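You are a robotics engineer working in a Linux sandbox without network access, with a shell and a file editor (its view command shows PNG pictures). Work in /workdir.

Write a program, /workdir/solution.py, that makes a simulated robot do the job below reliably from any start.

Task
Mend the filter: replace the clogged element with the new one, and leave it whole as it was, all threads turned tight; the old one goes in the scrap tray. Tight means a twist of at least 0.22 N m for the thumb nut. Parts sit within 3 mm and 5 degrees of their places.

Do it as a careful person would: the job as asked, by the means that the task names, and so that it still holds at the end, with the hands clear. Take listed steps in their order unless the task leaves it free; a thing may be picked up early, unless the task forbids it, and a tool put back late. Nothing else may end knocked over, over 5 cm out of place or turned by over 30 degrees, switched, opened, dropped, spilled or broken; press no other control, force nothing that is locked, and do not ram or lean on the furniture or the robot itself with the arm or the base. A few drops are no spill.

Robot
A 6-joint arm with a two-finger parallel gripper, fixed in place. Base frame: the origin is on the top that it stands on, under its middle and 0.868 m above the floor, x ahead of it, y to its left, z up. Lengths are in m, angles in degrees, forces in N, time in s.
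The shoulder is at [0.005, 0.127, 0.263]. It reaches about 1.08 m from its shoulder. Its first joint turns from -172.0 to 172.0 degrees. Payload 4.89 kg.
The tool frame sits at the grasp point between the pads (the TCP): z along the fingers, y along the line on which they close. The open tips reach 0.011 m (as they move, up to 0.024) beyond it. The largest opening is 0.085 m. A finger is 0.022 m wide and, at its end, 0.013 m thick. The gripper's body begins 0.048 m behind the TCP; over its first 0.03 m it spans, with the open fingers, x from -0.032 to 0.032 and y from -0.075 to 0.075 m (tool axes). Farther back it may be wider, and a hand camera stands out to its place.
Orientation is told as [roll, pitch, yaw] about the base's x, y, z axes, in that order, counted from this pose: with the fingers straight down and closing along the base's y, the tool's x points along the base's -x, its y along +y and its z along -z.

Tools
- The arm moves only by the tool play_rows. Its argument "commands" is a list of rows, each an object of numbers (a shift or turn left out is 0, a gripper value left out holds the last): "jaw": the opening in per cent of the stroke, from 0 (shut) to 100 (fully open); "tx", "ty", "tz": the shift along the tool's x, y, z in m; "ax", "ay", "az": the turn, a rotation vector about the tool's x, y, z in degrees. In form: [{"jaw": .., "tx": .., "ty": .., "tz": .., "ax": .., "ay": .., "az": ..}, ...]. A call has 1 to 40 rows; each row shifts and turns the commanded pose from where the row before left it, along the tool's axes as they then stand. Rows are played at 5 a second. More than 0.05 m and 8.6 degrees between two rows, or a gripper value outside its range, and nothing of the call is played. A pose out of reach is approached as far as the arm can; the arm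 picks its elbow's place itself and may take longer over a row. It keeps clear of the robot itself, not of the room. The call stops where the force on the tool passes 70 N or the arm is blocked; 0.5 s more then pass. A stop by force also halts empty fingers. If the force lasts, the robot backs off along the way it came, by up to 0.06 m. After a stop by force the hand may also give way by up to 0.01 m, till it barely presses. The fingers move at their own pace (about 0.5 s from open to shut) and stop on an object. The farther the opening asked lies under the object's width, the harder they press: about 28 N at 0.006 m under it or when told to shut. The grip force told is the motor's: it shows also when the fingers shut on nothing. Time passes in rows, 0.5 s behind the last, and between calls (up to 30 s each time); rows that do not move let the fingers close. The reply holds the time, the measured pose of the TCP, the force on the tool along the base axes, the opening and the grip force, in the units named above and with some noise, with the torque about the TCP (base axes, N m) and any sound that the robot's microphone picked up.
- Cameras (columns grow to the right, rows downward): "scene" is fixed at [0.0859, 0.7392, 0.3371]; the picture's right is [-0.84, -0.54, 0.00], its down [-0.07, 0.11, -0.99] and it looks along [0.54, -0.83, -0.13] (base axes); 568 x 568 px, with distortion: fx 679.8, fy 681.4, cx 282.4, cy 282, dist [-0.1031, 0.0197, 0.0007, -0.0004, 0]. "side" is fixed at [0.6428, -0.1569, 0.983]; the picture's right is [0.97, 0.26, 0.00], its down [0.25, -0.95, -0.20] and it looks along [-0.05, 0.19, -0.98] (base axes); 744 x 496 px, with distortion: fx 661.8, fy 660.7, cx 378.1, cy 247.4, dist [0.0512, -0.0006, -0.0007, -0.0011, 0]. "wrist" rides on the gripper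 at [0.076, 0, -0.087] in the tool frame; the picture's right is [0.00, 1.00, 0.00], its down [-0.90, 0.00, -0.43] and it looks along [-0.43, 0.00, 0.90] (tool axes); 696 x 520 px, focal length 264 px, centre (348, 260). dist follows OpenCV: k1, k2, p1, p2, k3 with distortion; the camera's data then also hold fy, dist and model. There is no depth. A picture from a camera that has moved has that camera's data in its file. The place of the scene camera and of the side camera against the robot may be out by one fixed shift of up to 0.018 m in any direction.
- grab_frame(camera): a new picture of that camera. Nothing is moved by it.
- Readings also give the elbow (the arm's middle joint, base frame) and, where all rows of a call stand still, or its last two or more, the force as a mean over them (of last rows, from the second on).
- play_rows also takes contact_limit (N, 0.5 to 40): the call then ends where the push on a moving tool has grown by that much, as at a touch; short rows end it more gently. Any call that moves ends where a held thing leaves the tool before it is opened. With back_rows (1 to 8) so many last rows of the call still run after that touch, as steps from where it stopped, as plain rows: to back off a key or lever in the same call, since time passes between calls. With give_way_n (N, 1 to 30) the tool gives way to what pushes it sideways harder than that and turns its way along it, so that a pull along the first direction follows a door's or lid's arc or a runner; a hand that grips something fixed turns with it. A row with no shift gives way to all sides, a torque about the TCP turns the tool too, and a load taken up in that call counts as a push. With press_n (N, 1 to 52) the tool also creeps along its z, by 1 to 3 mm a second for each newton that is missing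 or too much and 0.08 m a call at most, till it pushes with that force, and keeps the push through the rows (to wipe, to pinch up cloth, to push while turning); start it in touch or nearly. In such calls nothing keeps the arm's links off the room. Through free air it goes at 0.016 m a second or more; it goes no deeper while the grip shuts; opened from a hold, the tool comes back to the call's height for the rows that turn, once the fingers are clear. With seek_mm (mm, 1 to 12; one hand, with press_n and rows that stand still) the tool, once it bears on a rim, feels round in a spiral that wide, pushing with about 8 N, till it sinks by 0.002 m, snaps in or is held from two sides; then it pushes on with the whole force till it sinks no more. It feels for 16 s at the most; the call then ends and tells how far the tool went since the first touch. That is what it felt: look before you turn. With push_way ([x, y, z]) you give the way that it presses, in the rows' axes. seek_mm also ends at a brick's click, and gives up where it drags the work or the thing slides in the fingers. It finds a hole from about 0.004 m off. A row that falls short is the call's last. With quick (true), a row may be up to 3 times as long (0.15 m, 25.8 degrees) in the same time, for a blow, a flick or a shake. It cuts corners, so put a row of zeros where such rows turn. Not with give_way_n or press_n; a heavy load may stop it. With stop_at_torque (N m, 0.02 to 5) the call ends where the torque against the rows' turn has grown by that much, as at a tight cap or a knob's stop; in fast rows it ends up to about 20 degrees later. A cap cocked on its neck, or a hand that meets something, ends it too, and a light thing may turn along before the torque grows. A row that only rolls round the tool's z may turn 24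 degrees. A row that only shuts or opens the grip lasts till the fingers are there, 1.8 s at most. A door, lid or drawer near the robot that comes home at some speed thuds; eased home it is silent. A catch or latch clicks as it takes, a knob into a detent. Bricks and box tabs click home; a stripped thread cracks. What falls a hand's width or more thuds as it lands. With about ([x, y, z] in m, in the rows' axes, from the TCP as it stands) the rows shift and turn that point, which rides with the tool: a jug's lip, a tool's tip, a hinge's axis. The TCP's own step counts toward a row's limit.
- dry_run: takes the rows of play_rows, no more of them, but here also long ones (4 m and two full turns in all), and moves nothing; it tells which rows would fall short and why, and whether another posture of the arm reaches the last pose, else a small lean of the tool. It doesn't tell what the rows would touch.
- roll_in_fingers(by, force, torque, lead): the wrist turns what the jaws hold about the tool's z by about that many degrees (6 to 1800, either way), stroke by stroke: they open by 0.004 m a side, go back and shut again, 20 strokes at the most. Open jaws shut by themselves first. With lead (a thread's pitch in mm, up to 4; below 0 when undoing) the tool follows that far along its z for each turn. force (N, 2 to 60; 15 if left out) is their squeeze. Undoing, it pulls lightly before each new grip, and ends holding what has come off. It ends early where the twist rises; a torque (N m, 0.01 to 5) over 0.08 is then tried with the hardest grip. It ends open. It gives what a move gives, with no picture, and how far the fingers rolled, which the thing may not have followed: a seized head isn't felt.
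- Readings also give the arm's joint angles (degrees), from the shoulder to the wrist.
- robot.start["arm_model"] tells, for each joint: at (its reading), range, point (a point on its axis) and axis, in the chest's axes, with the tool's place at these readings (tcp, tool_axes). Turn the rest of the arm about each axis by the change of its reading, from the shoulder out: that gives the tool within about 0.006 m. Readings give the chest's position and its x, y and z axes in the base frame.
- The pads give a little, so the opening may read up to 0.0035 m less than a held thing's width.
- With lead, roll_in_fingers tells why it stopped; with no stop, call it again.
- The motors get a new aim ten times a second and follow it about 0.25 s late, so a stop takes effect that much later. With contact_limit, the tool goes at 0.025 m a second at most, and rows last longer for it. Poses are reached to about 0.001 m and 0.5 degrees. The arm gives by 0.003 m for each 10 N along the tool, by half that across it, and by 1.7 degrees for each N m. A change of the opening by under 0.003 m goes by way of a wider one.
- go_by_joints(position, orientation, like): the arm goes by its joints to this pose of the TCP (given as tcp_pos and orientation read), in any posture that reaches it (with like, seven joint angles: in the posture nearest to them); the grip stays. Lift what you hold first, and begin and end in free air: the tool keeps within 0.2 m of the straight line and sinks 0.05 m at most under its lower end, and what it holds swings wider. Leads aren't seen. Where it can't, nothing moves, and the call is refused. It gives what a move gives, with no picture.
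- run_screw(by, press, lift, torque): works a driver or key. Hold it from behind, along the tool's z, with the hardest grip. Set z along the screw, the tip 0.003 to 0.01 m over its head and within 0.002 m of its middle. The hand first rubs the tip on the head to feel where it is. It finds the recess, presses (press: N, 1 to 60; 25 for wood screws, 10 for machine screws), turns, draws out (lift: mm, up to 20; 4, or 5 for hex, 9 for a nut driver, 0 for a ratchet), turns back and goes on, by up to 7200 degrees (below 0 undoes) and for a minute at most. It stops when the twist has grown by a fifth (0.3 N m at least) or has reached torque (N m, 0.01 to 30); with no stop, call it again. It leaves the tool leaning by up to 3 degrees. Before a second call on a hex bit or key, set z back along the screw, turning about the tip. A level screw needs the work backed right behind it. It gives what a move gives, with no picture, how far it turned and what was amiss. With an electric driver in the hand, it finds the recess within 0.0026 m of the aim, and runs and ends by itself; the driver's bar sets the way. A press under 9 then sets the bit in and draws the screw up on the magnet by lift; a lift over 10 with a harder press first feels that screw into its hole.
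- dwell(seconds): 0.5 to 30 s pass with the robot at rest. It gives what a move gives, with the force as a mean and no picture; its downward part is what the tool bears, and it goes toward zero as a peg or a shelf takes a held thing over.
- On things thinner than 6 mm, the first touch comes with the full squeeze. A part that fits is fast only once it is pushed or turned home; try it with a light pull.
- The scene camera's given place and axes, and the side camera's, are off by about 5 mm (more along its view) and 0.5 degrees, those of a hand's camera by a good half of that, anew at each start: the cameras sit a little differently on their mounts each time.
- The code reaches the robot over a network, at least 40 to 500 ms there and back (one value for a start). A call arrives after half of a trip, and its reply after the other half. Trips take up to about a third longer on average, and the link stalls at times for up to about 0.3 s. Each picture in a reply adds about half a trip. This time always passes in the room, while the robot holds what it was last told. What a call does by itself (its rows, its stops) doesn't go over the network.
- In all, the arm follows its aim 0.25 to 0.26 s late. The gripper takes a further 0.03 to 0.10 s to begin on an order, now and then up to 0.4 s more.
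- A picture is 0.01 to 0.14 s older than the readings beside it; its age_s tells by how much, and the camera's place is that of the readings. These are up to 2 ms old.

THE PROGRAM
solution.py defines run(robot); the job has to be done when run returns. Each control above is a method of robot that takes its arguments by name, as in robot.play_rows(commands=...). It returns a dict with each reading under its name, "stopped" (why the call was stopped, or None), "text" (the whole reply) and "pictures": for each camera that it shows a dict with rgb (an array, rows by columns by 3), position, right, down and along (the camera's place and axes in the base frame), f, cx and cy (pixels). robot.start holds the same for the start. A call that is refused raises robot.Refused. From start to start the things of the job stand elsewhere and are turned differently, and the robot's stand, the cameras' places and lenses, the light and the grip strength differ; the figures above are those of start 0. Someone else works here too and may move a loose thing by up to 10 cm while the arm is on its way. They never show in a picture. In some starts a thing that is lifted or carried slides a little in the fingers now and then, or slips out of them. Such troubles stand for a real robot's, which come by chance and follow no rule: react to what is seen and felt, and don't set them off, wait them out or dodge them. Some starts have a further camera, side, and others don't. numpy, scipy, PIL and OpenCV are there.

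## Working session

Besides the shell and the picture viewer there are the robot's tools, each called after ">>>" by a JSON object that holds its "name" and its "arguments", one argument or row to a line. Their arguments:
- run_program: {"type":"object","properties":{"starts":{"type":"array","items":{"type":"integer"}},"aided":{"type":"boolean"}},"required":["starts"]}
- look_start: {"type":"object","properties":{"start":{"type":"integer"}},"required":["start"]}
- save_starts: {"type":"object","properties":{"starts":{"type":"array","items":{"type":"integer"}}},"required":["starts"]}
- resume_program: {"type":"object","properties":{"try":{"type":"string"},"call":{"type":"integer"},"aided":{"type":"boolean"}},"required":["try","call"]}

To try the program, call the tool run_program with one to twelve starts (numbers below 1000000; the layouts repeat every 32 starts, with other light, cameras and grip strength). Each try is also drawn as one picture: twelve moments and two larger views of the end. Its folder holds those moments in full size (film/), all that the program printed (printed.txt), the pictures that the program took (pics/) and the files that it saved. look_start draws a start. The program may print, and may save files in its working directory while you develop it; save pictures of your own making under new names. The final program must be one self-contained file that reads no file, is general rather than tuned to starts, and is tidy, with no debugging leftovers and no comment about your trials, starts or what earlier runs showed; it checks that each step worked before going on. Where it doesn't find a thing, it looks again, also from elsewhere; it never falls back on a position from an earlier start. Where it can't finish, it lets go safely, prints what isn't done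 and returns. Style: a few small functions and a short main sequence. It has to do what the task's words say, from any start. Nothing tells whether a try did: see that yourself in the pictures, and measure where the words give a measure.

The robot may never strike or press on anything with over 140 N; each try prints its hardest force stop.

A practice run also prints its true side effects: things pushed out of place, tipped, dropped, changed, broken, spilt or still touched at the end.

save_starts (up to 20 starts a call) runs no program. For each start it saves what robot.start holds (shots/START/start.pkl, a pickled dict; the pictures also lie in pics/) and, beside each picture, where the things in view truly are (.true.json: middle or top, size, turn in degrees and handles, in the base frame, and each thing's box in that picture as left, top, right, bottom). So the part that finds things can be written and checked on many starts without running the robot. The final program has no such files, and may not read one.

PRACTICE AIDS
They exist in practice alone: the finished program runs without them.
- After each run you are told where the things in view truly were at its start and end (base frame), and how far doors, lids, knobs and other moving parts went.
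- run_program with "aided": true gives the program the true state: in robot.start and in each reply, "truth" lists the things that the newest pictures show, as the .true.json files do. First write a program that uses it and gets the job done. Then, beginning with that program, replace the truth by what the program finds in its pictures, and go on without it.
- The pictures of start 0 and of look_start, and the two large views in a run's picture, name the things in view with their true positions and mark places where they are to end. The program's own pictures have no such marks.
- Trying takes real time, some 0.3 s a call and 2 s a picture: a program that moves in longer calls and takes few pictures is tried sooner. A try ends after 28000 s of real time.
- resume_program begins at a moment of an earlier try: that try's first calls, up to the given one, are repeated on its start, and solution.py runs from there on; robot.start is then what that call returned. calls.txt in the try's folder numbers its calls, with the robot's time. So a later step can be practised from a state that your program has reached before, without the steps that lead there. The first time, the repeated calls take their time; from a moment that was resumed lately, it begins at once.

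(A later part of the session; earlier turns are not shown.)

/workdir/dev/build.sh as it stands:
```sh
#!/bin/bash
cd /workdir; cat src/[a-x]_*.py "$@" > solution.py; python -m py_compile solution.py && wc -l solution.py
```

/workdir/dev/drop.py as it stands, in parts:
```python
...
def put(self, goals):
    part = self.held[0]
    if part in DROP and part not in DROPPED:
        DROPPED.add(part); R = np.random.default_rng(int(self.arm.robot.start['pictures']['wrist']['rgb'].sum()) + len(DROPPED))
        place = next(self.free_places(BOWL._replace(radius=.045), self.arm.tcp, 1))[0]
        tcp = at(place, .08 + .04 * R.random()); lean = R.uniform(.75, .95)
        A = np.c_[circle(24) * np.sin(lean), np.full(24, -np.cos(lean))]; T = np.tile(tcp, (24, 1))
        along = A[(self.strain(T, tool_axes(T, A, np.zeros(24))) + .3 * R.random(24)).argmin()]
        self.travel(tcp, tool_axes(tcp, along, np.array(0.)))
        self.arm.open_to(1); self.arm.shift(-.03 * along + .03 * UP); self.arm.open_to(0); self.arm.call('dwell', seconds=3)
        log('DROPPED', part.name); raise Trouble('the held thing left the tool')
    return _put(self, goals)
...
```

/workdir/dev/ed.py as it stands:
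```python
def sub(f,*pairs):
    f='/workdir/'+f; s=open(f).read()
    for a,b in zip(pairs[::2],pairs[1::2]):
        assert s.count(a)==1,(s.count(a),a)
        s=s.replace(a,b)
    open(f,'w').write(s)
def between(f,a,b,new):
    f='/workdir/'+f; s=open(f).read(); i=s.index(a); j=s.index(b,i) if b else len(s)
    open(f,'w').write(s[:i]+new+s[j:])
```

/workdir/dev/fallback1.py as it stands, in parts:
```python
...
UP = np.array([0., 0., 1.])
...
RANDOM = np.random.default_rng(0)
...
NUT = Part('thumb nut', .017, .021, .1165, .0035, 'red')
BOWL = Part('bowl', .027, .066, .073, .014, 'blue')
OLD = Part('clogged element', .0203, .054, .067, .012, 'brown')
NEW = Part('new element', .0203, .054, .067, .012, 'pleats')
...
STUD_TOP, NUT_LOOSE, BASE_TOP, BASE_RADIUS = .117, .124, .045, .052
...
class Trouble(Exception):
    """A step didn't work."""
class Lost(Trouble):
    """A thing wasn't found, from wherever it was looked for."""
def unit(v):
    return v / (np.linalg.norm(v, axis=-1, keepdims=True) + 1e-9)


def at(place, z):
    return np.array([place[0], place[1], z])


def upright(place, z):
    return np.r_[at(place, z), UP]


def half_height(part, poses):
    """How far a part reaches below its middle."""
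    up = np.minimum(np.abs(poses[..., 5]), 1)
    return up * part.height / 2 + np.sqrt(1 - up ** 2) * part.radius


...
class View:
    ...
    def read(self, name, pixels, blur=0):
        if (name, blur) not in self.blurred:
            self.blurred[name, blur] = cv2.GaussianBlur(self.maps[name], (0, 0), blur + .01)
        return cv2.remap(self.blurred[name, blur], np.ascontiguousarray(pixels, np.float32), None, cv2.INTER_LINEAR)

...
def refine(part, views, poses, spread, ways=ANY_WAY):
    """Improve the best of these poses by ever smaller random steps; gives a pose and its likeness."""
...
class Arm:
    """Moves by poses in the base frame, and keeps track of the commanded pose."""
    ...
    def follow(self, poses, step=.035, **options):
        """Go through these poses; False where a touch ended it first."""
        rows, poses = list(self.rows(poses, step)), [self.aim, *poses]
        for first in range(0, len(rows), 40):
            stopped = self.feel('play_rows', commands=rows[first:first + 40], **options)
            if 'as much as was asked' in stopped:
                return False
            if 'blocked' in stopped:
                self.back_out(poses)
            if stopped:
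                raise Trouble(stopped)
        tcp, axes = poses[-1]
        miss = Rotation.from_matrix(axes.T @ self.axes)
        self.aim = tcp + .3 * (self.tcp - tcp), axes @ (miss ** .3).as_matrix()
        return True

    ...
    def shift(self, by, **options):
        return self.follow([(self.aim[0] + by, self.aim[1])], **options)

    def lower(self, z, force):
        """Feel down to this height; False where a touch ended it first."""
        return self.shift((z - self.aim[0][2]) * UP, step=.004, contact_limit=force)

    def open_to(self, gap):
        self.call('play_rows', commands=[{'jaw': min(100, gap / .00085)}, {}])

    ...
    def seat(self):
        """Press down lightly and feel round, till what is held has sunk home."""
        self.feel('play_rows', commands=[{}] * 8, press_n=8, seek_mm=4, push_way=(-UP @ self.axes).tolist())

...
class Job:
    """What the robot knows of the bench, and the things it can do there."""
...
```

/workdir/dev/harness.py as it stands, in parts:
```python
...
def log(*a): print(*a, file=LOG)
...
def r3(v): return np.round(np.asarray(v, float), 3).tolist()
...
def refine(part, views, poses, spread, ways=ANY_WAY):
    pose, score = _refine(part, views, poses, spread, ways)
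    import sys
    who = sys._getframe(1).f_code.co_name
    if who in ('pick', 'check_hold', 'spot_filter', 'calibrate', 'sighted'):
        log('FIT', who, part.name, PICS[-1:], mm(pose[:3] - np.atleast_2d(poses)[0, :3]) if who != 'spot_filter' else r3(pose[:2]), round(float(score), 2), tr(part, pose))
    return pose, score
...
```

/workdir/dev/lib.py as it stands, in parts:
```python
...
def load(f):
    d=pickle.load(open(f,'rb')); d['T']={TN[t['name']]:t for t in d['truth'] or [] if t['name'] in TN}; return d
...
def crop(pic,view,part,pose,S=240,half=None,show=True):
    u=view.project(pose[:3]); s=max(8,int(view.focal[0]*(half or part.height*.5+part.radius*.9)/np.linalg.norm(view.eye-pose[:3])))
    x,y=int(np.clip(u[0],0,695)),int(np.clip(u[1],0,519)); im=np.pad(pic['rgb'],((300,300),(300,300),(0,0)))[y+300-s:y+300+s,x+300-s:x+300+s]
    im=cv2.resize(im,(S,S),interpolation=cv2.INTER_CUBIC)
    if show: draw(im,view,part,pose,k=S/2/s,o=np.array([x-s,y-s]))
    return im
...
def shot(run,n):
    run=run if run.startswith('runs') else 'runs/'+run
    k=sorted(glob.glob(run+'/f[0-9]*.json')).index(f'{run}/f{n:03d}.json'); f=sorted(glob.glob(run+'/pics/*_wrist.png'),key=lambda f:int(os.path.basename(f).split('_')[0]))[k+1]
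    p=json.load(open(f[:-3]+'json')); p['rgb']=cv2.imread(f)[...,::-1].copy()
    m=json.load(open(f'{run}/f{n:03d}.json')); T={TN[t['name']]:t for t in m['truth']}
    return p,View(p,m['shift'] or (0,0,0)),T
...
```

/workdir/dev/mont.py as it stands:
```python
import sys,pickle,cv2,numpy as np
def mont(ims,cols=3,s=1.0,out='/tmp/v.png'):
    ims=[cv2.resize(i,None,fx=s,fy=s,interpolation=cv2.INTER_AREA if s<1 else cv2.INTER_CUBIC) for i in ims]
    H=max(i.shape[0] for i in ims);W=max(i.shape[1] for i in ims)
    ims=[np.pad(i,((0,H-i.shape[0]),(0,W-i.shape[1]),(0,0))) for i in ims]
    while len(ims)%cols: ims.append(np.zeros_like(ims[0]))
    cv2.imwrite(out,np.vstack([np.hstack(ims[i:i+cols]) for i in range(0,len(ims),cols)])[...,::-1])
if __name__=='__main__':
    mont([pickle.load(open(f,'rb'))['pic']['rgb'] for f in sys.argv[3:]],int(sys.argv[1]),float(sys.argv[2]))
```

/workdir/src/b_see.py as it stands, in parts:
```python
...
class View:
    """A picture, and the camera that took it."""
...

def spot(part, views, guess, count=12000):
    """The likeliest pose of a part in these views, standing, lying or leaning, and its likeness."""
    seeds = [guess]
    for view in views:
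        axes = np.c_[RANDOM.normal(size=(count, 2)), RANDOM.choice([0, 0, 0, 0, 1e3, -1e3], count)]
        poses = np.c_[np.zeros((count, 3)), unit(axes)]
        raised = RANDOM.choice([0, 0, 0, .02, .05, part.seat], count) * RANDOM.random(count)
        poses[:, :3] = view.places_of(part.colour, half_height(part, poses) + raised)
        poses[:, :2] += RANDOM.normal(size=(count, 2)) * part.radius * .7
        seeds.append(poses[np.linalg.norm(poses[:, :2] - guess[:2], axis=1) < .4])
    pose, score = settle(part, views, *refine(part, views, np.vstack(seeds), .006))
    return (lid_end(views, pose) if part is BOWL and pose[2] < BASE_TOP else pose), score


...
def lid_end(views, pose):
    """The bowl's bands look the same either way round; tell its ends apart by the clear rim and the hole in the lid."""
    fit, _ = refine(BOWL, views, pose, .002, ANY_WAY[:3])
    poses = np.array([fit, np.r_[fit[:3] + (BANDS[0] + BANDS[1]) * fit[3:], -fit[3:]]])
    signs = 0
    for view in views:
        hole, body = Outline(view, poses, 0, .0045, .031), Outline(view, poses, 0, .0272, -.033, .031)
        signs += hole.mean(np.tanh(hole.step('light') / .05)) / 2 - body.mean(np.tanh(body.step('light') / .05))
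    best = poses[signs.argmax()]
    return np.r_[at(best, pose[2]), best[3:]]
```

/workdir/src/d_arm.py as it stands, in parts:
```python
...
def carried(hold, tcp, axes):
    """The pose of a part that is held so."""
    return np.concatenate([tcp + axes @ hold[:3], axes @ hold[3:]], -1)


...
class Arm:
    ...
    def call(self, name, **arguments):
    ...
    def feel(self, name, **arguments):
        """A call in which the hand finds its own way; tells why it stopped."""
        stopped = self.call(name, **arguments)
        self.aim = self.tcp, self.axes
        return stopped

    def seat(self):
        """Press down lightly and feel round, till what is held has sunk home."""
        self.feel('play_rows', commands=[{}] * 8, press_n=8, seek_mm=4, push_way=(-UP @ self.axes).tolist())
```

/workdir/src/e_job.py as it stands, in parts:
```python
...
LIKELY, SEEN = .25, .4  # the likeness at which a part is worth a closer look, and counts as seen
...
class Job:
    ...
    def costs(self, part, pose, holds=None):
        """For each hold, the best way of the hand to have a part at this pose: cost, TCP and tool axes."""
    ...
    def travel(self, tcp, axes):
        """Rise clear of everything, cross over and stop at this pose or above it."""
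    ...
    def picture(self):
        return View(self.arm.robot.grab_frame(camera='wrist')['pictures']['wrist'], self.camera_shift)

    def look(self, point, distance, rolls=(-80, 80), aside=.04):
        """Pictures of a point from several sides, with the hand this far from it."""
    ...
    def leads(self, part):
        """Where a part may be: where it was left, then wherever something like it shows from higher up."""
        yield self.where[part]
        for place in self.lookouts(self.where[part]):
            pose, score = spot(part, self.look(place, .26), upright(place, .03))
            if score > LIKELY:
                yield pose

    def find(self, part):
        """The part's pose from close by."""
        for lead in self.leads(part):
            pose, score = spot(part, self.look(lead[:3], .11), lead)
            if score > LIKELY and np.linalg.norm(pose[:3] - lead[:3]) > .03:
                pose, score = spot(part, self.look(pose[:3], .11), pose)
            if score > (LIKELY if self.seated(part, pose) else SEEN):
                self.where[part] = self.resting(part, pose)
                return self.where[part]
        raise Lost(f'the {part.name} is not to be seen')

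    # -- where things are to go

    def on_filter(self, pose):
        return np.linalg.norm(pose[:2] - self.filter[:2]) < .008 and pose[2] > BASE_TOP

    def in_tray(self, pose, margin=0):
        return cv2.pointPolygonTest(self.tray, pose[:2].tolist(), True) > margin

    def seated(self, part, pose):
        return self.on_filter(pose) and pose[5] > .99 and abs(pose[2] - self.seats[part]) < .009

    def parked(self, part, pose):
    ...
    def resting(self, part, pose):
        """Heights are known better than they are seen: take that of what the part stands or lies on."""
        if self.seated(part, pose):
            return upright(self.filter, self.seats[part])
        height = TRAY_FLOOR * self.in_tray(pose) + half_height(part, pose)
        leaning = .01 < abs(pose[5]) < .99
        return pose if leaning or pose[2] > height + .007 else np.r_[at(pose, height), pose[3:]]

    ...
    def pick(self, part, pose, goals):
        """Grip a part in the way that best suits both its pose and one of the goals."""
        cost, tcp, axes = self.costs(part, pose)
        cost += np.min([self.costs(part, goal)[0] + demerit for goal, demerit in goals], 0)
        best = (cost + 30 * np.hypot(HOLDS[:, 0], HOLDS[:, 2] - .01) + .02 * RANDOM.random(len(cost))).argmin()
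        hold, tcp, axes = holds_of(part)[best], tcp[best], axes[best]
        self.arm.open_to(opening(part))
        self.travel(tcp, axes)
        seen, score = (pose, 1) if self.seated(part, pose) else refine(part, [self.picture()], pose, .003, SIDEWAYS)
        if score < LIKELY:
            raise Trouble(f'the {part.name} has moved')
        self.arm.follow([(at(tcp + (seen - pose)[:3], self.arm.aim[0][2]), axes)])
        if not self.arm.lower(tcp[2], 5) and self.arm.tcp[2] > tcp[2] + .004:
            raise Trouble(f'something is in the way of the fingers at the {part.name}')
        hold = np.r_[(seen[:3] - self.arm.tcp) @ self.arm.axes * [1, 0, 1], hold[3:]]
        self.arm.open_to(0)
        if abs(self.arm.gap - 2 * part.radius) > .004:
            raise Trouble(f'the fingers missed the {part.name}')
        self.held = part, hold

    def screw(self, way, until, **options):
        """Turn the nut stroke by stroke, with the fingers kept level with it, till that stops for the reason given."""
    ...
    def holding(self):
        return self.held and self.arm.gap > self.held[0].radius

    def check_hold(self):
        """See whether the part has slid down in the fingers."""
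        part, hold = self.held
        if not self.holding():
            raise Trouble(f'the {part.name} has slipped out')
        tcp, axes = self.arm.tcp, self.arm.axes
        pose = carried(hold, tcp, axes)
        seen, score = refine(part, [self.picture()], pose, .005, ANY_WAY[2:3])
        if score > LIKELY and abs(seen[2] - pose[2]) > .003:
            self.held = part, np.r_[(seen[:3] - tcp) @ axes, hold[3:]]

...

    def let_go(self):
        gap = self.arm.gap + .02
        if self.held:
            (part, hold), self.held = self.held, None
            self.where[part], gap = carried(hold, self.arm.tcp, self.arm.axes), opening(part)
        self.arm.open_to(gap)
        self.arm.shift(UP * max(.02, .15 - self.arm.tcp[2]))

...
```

View /tmp/v.png

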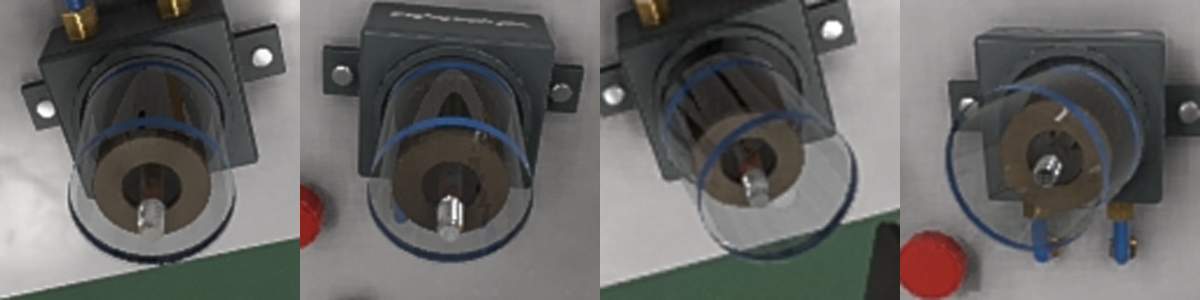

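```bash
cd /workdir; cat > dev/t10.py <<'E'
exec(open('/workdir/dev/lib.py').read())
P={p.name:p for p in (NUT,BOWL,OLD,NEW)}; G={}
for r in sorted(glob.glob(sys.argv[1])):
    if not os.path.exists(r+'/log.txt'): continue
    for l in open(r+'/log.txt'):
        m=re.match(r'FIT check_hold (.*) \[(\d+)\] (\[.*?\]) ([\d.]+) err (\[.*?\]) tilt (\d+)/(\d+)',l)
        if not m or int(m[7])>3: continue
        part=P[m[1]]; p,v,T=shot(r,int(m[2])); c=np.array(T[part]['centre'])
        x=unit(at(v.axes[2],0)); e=np.array(eval(m[5]))-np.array(eval(m[3]))
        q,s=refine(part,[v],np.r_[c,UP],.003,np.array([np.r_[x,0,0,0]]))
        G.setdefault(part.name,[]).append((e@x,e[2],(q[:3]-c)@x*1000,s))
for k,v in G.items():
    v=np.array(v); print(k,len(v)); 
    for n,c in zip(('hold x err','hold z err','in-hand x err','score'),v.T): print('  ',n,np.round(c,1 if n!='score' else 2).tolist())
E
OMP_NUM_THREADS=1 python dev/t10.py 'runs/02[0-3]_*'
```

```text
thumb nut 23
   hold x err [-0.5, 0.0, 0.3, -1.3, 1.2, 1.4, 0.4, 0.7, -1.1, 0.6, 0.4, 1.0, -0.4, -0.8, 0.4, -3.0, -1.1, 1.1, -0.7, 1.4, 0.5, 2.4, -0.2]
   hold z err [-1.5, 0.6, -1.3, 1.6, 1.1, -0.5, -0.9, 0.2, -4.2, -1.6, -0.8, 0.0, -2.5, -0.4, -0.6, -0.6, 2.6, -0.1, -1.0, -0.3, -0.2, -0.7, -4.2]
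   in-hand x err [1.1, 0.9, -1.2, -1.3, 1.0, -0.0, -0.1, 1.2, 0.4, -0.2, -0.8, -0.3, 0.1, 0.2, -1.2, -0.1, 0.3, 0.7, 0.2, 1.1, 0.6, -0.3, 0.7]
   score [0.62, 0.47, 0.7, 0.71, 0.66, 0.69, 0.6, 0.59, 0.55, 0.73, 0.67, 0.69, 0.58, 0.7, 0.69, 0.66, 0.69, 0.76, 0.64, 0.73, 0.59, 0.72, 0.54]
bowl 22
   hold x err [-0.4, -1.1, 0.3, 0.0, 1.9, 1.0, -0.6, 0.8, 0.6, 0.1, 0.2, -0.1, -1.1, -0.1, 0.8, 3.1, 0.4, -0.3, -1.1, 1.0, 1.0, 0.3]
   hold z err [0.0, -1.2, 1.7, -0.8, 0.6, 0.7, -1.5, 1.6, -0.4, -0.3, 0.6, 0.5, 3.3, -0.2, 0.5, -0.7, 1.5, -0.1, 1.2, 0.8, 1.3, -0.8]
   in-hand x err [-0.4, 0.6, 1.0, -0.1, 0.3, 0.9, -1.2, -0.4, -1.3, -1.7, -0.5, -0.5, 0.4, 0.1, 0.4, 1.2, 1.3, -1.4, 0.7, 0.0, 0.7, 0.6]
   score [0.73, 0.53, 0.61, 0.64, 0.29, 0.78, 0.79, 0.74, 0.78, 0.7, 0.84, 0.87, 0.67, 0.72, 0.77, 0.81, 0.84, 0.57, 0.29, 0.33, 0.63, 0.65]
clogged element 11
   hold x err [0.9, -1.5, -0.0, 1.9, 0.2, -1.2, 0.3, -1.4, 0.5, -0.2, 1.0]
   hold z err [-0.8, 1.1, -0.4, 0.1, 0.9, 1.8, 0.7, -2.0, -0.7, -1.6, 1.0]
   in-hand x err [-0.1, -1.4, 2.2, 0.3, 0.2, -0.2, 0.7, -0.7, -0.4, 0.1, -0.6]
   score [0.35, 0.39, 0.52, 0.44, 0.49, 0.3, 0.3, 0.23, 0.21, 0.18, 0.37]
new element 11
   hold x err [2.1, 0.9, 1.6, 1.4, 0.3, 0.0, -2.5, 3.3, 2.1, 0.4, 1.6]
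   hold z err [0.8, 0.8, 2.3, -0.5, -0.7, -0.6, -0.6, 0.7, 0.7, 0.0, -1.4]
   in-hand x err [0.9, 1.1, 2.0, -0.3, -0.7, 0.3, 0.1, 2.1, -2.1, 1.8, -2.6]
   score [0.7, 0.68, 0.66, 0.42, 0.77, 0.8, 0.79, 0.69, 0.59, 0.83, 0.52]
```

```bash
cd /workdir; grep -n seek runs/023_start140/log.txt | cut -c1-12,150-300; grep -E '^ 14[0-9] ' runs/023_start140/log.txt | cut -c1-100; cat > dev/x3.py <<'E'


def run(robot):
    arm = Arm(robot)
    def show(n): print(n, np.round(arm.tcp * 1000, 1), arm.reply['force'], arm.reply['ft_torque'][2], arm.gap, [(t['centre'], t['tilt']) for t in robot.grab_frame(camera='wrist')['truth'] if t['name'] == 'thumb nut'])
    show('start'); top = arm.aim
    for off in ([.006, .002, 0], [.0025, 0, 0], [0, 0, 0]):
        arm.follow([top]); arm.shift(np.array(off))
        print('OFF', off, arm.lower(.12, 4)); show('touch')
        arm.seat(); print([l for l in arm.reply['text'].split('\n') if ':' not in l[:16]]); show('seat')
        print('pull free', arm.shift(.008 * UP, step=.002, contact_limit=14)); show('pull')
        if arm.tcp[2] < .145: break
        arm.shift(.01 * UP)
E
dev/build.sh dev/x3.py
```

```text
104: 96 play 0.0888] [0.1, -1.0, 0.1] F [0.1, -0.8, 1.2] -0.04 gap 0.0396 j [-4.5, 35.8, -4.7]   stopped in row 8: it sank and bears again, or is held from two sid
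128: 118 pla 0.0976] [0.0, -0.2, -0.2] F [0.1, 1.1, 0.3] -0.01 gap 0.0541 j [-4.5, 35.4, -4.3]   stopped in row 8: it sank and bears again, or is held from two sid
152: 140 pla0.1] F [0.6, 1.0, 0.3] -0.01 gap 0.033 j [-4.5, 31.6, -4.6]   stopped in row 8: it sank and bears again, or is held from two sides; the commanded pose 
 140 play {'press_n': 8, 'seek_mm': 4, 'push_way': [0.0, -0.00523596383141958, 0.9999862922474269]} 
 141 play  2 t 489.0 [0.7, 0.0851, 0.1411] [0.3, -0.2, -0.1] F [0.2, -0.3, 0.1] -0.05 gap 0.0558 j [
 142 play  1 t 489.8 [0.6987, 0.0853, 0.1597] [0.3, -0.2, -0.1] F [0.1, 0.4, -0.4] 0.02 gap 0.0558 j
 143 play  2 t 491.3 [0.6988, 0.0853, 0.1596] [0.3, -0.2, -0.1] F [0.6, -0.7, 0.3] 0.01 gap 0.0853 j
 144 play  12 t 494.4 [0.6909, 0.0462, 0.2351] [0.1, 0.0, 75.7] F [-0.9, -0.1, 1.1] -0.01 gap 0.0853
 146 play  24 t 499.9 [0.696, 0.1237, 0.2351] [0.1, 0.1, -84.4] F [-0.4, -0.5, 0.1] -0.01 gap 0.0853
 148 play  2 t 504.2 [0.6959, 0.1237, 0.2348] [0.0, 0.0, -84.4] F [0.3, 0.0, -0.4] 0.01 gap 0.056 j 
 149 play  13 t 507.4 [0.6991, 0.0839, 0.1679] [-0.2, 0.1, -4.3] F [-0.3, -1.0, 0.3] 0.0 gap 0.056 j
840 solution.py
```

>>> {"name": "resume_program", "arguments": {
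  "try": "023_start140",
  "call": 138,
  "aided": true
}}

```text
start 140: the program ran to its end; ended at 517 s after 29 calls; force stops 0; side effects: filter knob is still touched; picture: runs/024_start140/film.png
truly, at the start (base frame, m): element middle [0.525, 0.123, 0.027], turned 106.0 degrees; filter bowl middle [0.7, 0.085, 0.073], turned -180.0 degrees; thumb nut middle [0.7, 0.085, 0.116], turned -180.0 degrees; clogged element middle [0.7, 0.085, 0.067], turned -180.0 degrees; scrap tray top [0.87, 0.09, 0.004], turned -180.0 degrees; gauge lift lever middle [0.492, -0.321, 0.148], turned to -0.0 degrees (shut 0.0, open 50.0); sanding block middle [0.5, -0.13, 0.015], turned -176.0 degrees; chip brush middle [0.655, -0.175, 0.008], turned -90.0 degrees; gauge plunger middle [0.54, -0.34, 0.069], slid to -0.0 (shut 0.0, open 0.026); outfeed tray middle [0.81, -0.15, 0.007], turned 180.0 degrees; sponge middle [0.34, -0.13, 0.016]
truly, at the end (base frame, m): element middle [0.7, 0.085, 0.067], turned 107.0 degrees; filter bowl middle [0.699, 0.085, 0.073], turned -179.0 degrees; thumb nut middle [0.7, 0.085, 0.141], turned -180.0 degrees; clogged element middle [0.869, 0.087, 0.031], turned -180.0 degrees; scrap tray top [0.87, 0.09, 0.004], turned -180.0 degrees; scrap tray middle [0.87, 0.09, 0.011], turned -180.0 degrees; outfeed tray middle [0.81, -0.15, 0.007], turned 180.0 degrees; chip brush middle [0.655, -0.175, 0.008], turned -90.0 degrees; sanding block middle [0.5, -0.13, 0.015], turned -176.0 degrees; top tool cabinet drawer middle [0.715, 0.059, -0.169], slid to 0.0 (shut 0.0, open 0.375); engraved plate middle [0.885, -0.15, 0.008], turned -179.0 degrees; black plate middle [1.016, -0.15, 0.008], turned -179.0 degrees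; second tool cabinet drawer middle [0.715, 0.059, -0.268], slid to 0.0 (shut 0.0, open 0.375); sponge middle [0.34, -0.13, 0.016]
truly, parts that move: gauge lift lever turns from 0 (shut) to 50 (open) degrees: -0 at the start, -0 to -0 on the way, -0 at the end; gauge plunger slides from 0 (shut) to 26 (open) mm: -0 at the start, -0 to -0 on the way, -0 at the end; top tool cabinet drawer slides from 0 (shut) to 375 (open) mm: 0 at the start, 0 to 0 on the way, 0 at the end; second tool cabinet drawer slides from 0 (shut) to 375 (open) mm: 0 at the start, 0 to 0 on the way, 0 at the end; third tool cabinet drawer slides from 0 (shut) to 375 (open) mm: 0 at the start, 0 to 0 on the way, 0 at the end
start [697.7  84.7 155.7] [0.3, -0.1, 0.3] 0.02 0.0339 [([0.698, 0.085, 0.138], 5)]
OFF [0.006, 0.002, 0] False
touch [704.9  86.2 147.1] [0.6, 0.8, 0.8] 0.02 0.0335 [([0.705, 0.086, 0.13], 3)]
["joints allow a turn about the tool's z of: [180.0, -170.0]", 'the tool went since the first touch: [-0.0046, -0.0015, -0.0065]', 'stopped in row 8: it sank and bears again, or is held from two sides; the commanded pose is now the measured one']
seat [700.7  86.4 141. ] [0.0, 0.0, 0.8] 0.03 0.033 [([0.7, 0.085, 0.124], 0)]
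pull free True
pull [699.3  85.7 148.7] [-0.2, -0.3, -0.3] 0.0 0.033 [([0.7, 0.086, 0.132], 0)]
OFF [0.0025, 0, 0] False
touch [700.   83.8 144.2] [-1.0, 0.5, 1.0] 0.0 0.033 [([0.7, 0.084, 0.128], 0)]
["joints allow a turn about the tool's z of: [180.0, -170.0]", 'the tool went since the first touch: [-0.0002, 0.0006, -0.0042]', 'stopped in row 8: it sank and bears again, or is held from two sides; the commanded pose is now the measured one']
seat [700.1  84.7 140.4] [-1.2, 1.1, 0.5] 0.01 0.033 [([0.7, 0.085, 0.124], 0)]
pull free True
pull [699.1  83.9 148.3] [0.6, -0.6, 0.5] 0.03 0.033 [([0.7, 0.084, 0.131], 0)]
OFF [0, 0, 0] False
touch [697.9  85.1 147.3] [-0.2, 0.4, 1.1] 0.0 0.033 [([0.697, 0.084, 0.13], 0)]
["joints allow a turn about the tool's z of: [180.0, -170.0]", 'the tool went since the first touch: [0.0008, 0.0, -0.0042]', 'stopped in row 8: it sank and bears again, or is held from two sides; the commanded pose is now the measured one']
seat [700.5  85.6 141.2] [0.5, 0.2, -0.2] 0.0 0.033 [([0.7, 0.085, 0.124], 0)]
pull free True
pull [699.8  83.2 148.9] [0.2, 0.8, 0.3] 0.01 0.033 [([0.7, 0.085, 0.132], 0)]
```

```bash
cd /workdir; cat > /tmp/e.py <<'E'
import sys; sys.path.insert(0,'dev')
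from ed import *
f='src/e_job.py'
sub(f,"""        return View(self.arm.robot.grab_frame(camera='wrist')['pictures']['wrist'], self.camera_shift)
""","""        self.arm.call('grab_frame', camera='wrist')
        return View(self.arm.reply['pictures']['wrist'], self.camera_shift)
""")
between(f,"    def find(self, part):","    # -- where things are to go",'''    def sight(self, part, guess):
        """Look from close by; the part may also be caught anywhere on the stud."""
        caught = upright(self.filter, part.seat + .02) + RANDOM.normal(size=(4000, 6)) * [.005, .005, .015, .2, .2, 0]
        caught[:, 3:] = unit(caught[:, 3:])
        return spot(part, self.look(guess[:3], .11), np.vstack([guess, caught]))

    def find(self, part):
        """The part's pose. A faint likeness will do only where the part is expected."""
        for lead in self.leads(part):
            pose, score = self.sight(part, lead)
            if score > LIKELY and np.linalg.norm(pose[:3] - lead[:3]) > .03:
                pose, score = self.sight(part, pose)
            expected = self.on_filter(pose) or np.linalg.norm(pose[:3] - self.where[part][:3]) < .015
            if score > (LIKELY if expected else SEEN):
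                self.where[part] = self.resting(part, pose)
                return self.where[part]
        raise Lost(f'the {part.name} is not to be seen')

''')
sub(f,"""self.filter[:2]) < .008 and pose[2] > BASE_TOP""","""self.filter[:2]) < .015 and pose[2] > BASE_TOP""",
"""        return self.on_filter(pose) and pose[5] > .99 and abs(pose[2] - self.seats[part]) < .009
""","""        return np.linalg.norm((pose - upright(self.filter, self.seats[part])) / [.007, .007, .009, .15, .15, 1]) < 1
""",
"""            raise Trouble(f'the fingers missed the {part.name}')
        self.held = part, hold
""","""            raise Trouble(f'the fingers missed the {part.name}')
        self.held = part, hold
        self.correct_hold(axes[:, 0], -.005, .005)
""")
between(f,"    def check_hold(self):","    def let_go(",'''    def load(self):
        """The pose of the held part."""
        if not self.holding():
            raise Trouble(f'the {self.held[0].name} has slipped out')
        return carried(self.held[1], self.arm.tcp, self.arm.axes)

    def correct_hold(self, way, least, most):
        """See how far the held part has gone along a way in the fingers; believe it within these limits."""
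        (part, hold), view = self.held, self.picture()
        seen, score = refine(part, [view], self.load(), .004, np.r_[way, 0, 0, 0][None])
        gone = (seen - self.load())[:3] @ way
        if score > LIKELY and least < gone < most:
            self.held = part, hold + np.r_[gone * way @ self.arm.axes, 0, 0, 0]

    def draw_off(self):
        """Draw the held part straight up and gently, if it is on the stud."""
        rise = STUD_TOP + .012 + half_height(self.held[0], self.load()) - self.load()[2]
        if self.on_filter(self.load()) and not self.arm.shift(max(rise, 0) * UP, step=.005, contact_limit=20):
            raise Trouble(f'the {self.held[0].name} is stuck on the filter')

    def put(self, goals):
        """Carry the held part to the best of the goals, feel it down there and let go."""
        part, hold = self.held
        plans = [(*self.costs(part, goal, hold[None]), goal, demerit) for goal, demerit in goals]
        _, (tcp,), (axes,), goal, _ = min(plans, key=lambda plan: plan[0][0] + plan[4])
        self.draw_off()
        self.travel(tcp, axes)
        self.correct_hold(-UP, .0015, .015)
        self.arm.shift(at(goal - self.load(), 0))
        down = not self.arm.lower(tcp[2] - .015, 4) and (not self.on_filter(goal) or self.arm.seat())
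        if not down or self.load()[2] - goal[2] > (.003 if part is NUT and self.on_filter(goal) else .015):
            raise Trouble(f'the {part.name} does not come to rest')
        self.let_go()

''')
sub('src/d_arm.py','''        """Press down lightly and feel round, till what is held has sunk home."""
        self.feel(''','''        """Press down lightly and feel round; True once what is held has sunk home."""
        return 'it sank' in self.feel(''')
f='src/b_see.py'
sub(f,"def spot(part, views, guess, count=12000):","def spot(part, views, guesses, count=12000):",
"    seeds = [guess]\n","    seeds = [np.atleast_2d(guesses)]\n",
"poses[:, :2] - guess[:2], axis=1)","poses[:, :2] - seeds[0][0, :2], axis=1)",
"(lid_end(views, pose) if part is BOWL and pose[2] < BASE_TOP else pose), score","(lid_end(views, pose) if part is BOWL else pose), score",
"""    signs = 0
""","""    if pose[2] > part_free:
        return pose if pose[5] > 0 else poses[1]
    signs = 0
""".replace('part_free','BOWL.seat - .01'))
E
python /tmp/e.py; sed -i "s/'check_hold', /'correct_hold', /" dev/harness.py; grep -h seek runs/023_*/log.txt | sed 's/.*stopped/stopped/' | cut -c1-80| sort | uniq -c
```

```text
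      1  104 play {'press_n': 8, 'seek_mm': 4, 'push_way': [0.005235963831419579, -0.006
      1  110 play {'press_n': 8, 'seek_mm': 4, 'push_way': [0.003490651415223733, -0.003
      1  118 play {'press_n': 8, 'seek_mm': 4, 'push_way': [0.0017453283658983088, -0.00
      1  132 play {'press_n': 8, 'seek_mm': 4, 'push_way': [-0.005235963831419579, 0.001
      1  140 play {'press_n': 8, 'seek_mm': 4, 'push_way': [0.01047178411624579, -0.0069
      1  96 play {'press_n': 8, 'seek_mm': 4, 'push_way': [0.008726535498373935, -0.0122
      1  96 play {'press_n': 8, 'seek_mm': 4, 'push_way': [0.34693565157325584, 6.938893
     21 stopped in row 8: it sank and bears again, or is held from two sides; the comman
```

```bash
cd /workdir; grep -h seek -B1 -A0 runs/023_*/log.txt | grep -v '^--' | sed -E "s/\{[^}]*\}//; s/j \[.*\]//" | paste - - | grep -v 'it sank' | cut -c1-330
```

```text
 109 play  26 t 419.8 [0.0151, 0.6992, 0.0895] [0.2, -0.2, 89.8] F [-0.5, 1.4, -0.8] -0.01 gap 0.0402    stopped in row 25: the force on the tool changed by as much as was asked; the commanded po	 110 play  8 t 437.0 [0.0171, 0.6999, 0.0905] [0.5, 1.5, 88.3] F [-4.9, -0.7, 8.8] 0.01 gap 0.0402    
 131 play  25 t 480.0 [0.0161, 0.7017, 0.1004] [-0.1, 0.3, 90.1] F [-1.0, 0.1, -0.4] -0.02 gap 0.0538    stopped in row 24: the force on the tool changed by as much as was asked; the commanded po	 132 play  8 t 497.2 [0.0156, 0.7023, 0.0976] [0.0, 0.5, 90.5] F [-10.8, -2.9, 7.7] 0.04 gap 0.0538    
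 95 play  25 t 417.6 [0.554, -0.5055, 0.0969] [0.7, -0.5, -59.8] F [1.0, -0.1, 1.0] -0.01 gap 0.0397    stopped in row 23: the force on the tool changed by as much as was asked; the commanded po	 96 play  8 t 435.8 [0.5548, -0.506, 0.0903] [0.1, 0.4, -59.6] F [6.1, -6.8, 2.0] 0.01 gap 0.0397    
 117 play  24 t 460.1 [0.7996, 0.0162, 0.0984] [0.1, -0.1, -14.9] F [0.3, -0.2, 0.1] 0.01 gap 0.0552    stopped in row 24: the force on the tool changed by as much as was asked; the commanded po	 118 play  8 t 477.3 [0.7997, 0.015, 0.0989] [-0.1, 0.0, -16.5] F [-13.1, -7.9, 8.7] 0.02 gap 0.0552    
 95 play  24 t 392.9 [0.7979, 0.0155, 0.0882] [0.0, -20.3, -15.1] F [0.6, -0.2, -0.4] 0.01 gap 0.0417    stopped in row 24: the force on the tool changed by as much as was asked; the commanded po	 96 play  8 t 410.0 [0.7979, 0.0165, 0.088] [-0.5, -20.5, -14.5] F [2.5, -5.8, 8.5] 0.0 gap 0.0417    
 139 play  7 t 499.8 [0.8019, 0.014, 0.1402] [0.4, -0.6, -15.4] F [3.1, 2.0, -2.2] 0.02 gap 0.033    stopped in row 6: the force on the tool changed by as much as was asked; the commanded pos	 140 play  8 t 517.0 [0.802, 0.014, 0.1397] [-0.2, 0.0, -15.1] F [4.4, 12.4, 8.7] -0.03 gap 0.033    
 103 play  25 t 445.1 [0.701, 0.0851, 0.0923] [0.4, -0.3, 0.1] F [1.3, 0.1, 0.4] 0.01 gap 0.0416    stopped in row 24: the force on the tool changed by as much as was asked; the commanded po	 104 play  8 t 462.8 [0.7, 0.0841, 0.088] [0.5, 1.0, -0.1] F [2.3, 0.4, 3.2] 0.03 gap 0.0416    
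```

```bash
cd /workdir; cat > /tmp/e.py <<'E'
import sys; sys.path.insert(0,'dev')
from ed import *
sub('src/d_arm.py','''feel round; True once what is held has sunk home."""
        return 'it sank' in self.feel(''','''feel round, till what is held has sunk home."""
        self.feel(''')
sub('src/e_job.py',"""        down = not self.arm.lower(tcp[2] - .015, 4) and (not self.on_filter(goal) or self.arm.seat())
        if not down or self.load()[2] - goal[2] > (.003 if part is NUT and self.on_filter(goal) else .015):
            raise Trouble(f'the {part.name} does not come to rest')
""","""        self.arm.lower(tcp[2] - .012, 4)
        if self.on_filter(goal):
            self.arm.seat()
        if self.load()[2] - goal[2] > (.003 if part is NUT and self.on_filter(goal) else .015):
            raise Trouble(f'the {part.name} does not go down')
""")
E
python /tmp/e.py; cat > /tmp/a.py <<'E'
exec(open('/workdir/dev/lib.py').read())
S=[shot('023_start136',n) for n in (55,57)]; V=[s[1] for s in S]; F=np.array([.701,.085,0])
for i in range(4):
    caught = upright(F, BOWL.seat + .02) + RANDOM.normal(size=(4000, 6)) * [.005, .005, .015, .2, .2, 0]; caught[:, 3:] = unit(caught[:, 3:])
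    q,s=spot(BOWL,V,np.vstack([upright([.74,.03],.15),caught])); print(np.round(q,3),s)
cv2.imwrite('/tmp/v.png',np.hstack([crop(p,v,BOWL,q,S=300) for p,v,T in S])[...,::-1])
E
python /tmp/a.py
```

```text
[ 0.698  0.085  0.09  -0.     0.     1.   ] 0.42895287
[ 0.698  0.085  0.09  -0.     0.     1.   ] 0.4288538
[ 0.698  0.085  0.09  -0.     0.     1.   ] 0.42874226
[ 0.698  0.085  0.09  -0.     0.     1.   ] 0.42860457
```

```bash
cd /workdir; cat > dev/drop2.py <<'E'


# ======== dev: lets parts go at a random moment of the lift or carry
_put = Job.put
_follow = Arm.follow
DROP = dict(R=None, armed=0, left=2, at=None, n=0)
def put(self, goals):
    if DROP['R'] is None:
        DROP['R'] = np.random.default_rng(int(self.arm.robot.start['pictures']['wrist']['rgb'].sum()))
        DROP['at'] = set(DROP['R'].choice(6, 2, replace=False).tolist())
    R = DROP['R']; DROP['armed'] = 0
    if DROP['n'] in DROP['at']:
        DROP['armed'] = 1 if self.on_filter(self.load()) and R.random() < .35 else 2
    DROP['n'] += 1
    return _put(self, goals)
def follow(self, poses, step=.035, **options):
    import sys
    who = sys._getframe(1).f_code.co_name
    if (DROP['armed'], who) in ((1, 'shift'), (2, 'travel')):
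        DROP['armed'] = 0
        rows = list(self.rows(poses, step))[:38]; k = int(DROP['R'].integers(len(rows)))
        rows = rows[:k + 3]; rows[k]['jaw'] = min(100, (self.gap + .008) / .00085)
        self.feel('play_rows', commands=rows); self.shift(.02 * UP); self.open_to(0)
        log('DROPPED', who, k, r3(self.tcp)); raise Trouble('the held thing left the tool')
    return _follow(self, poses, step, **options)
Job.put = put; Arm.follow = follow
E
dev/build.sh dev/harness.py dev/drop2.py
```

```text
933 solution.py
```

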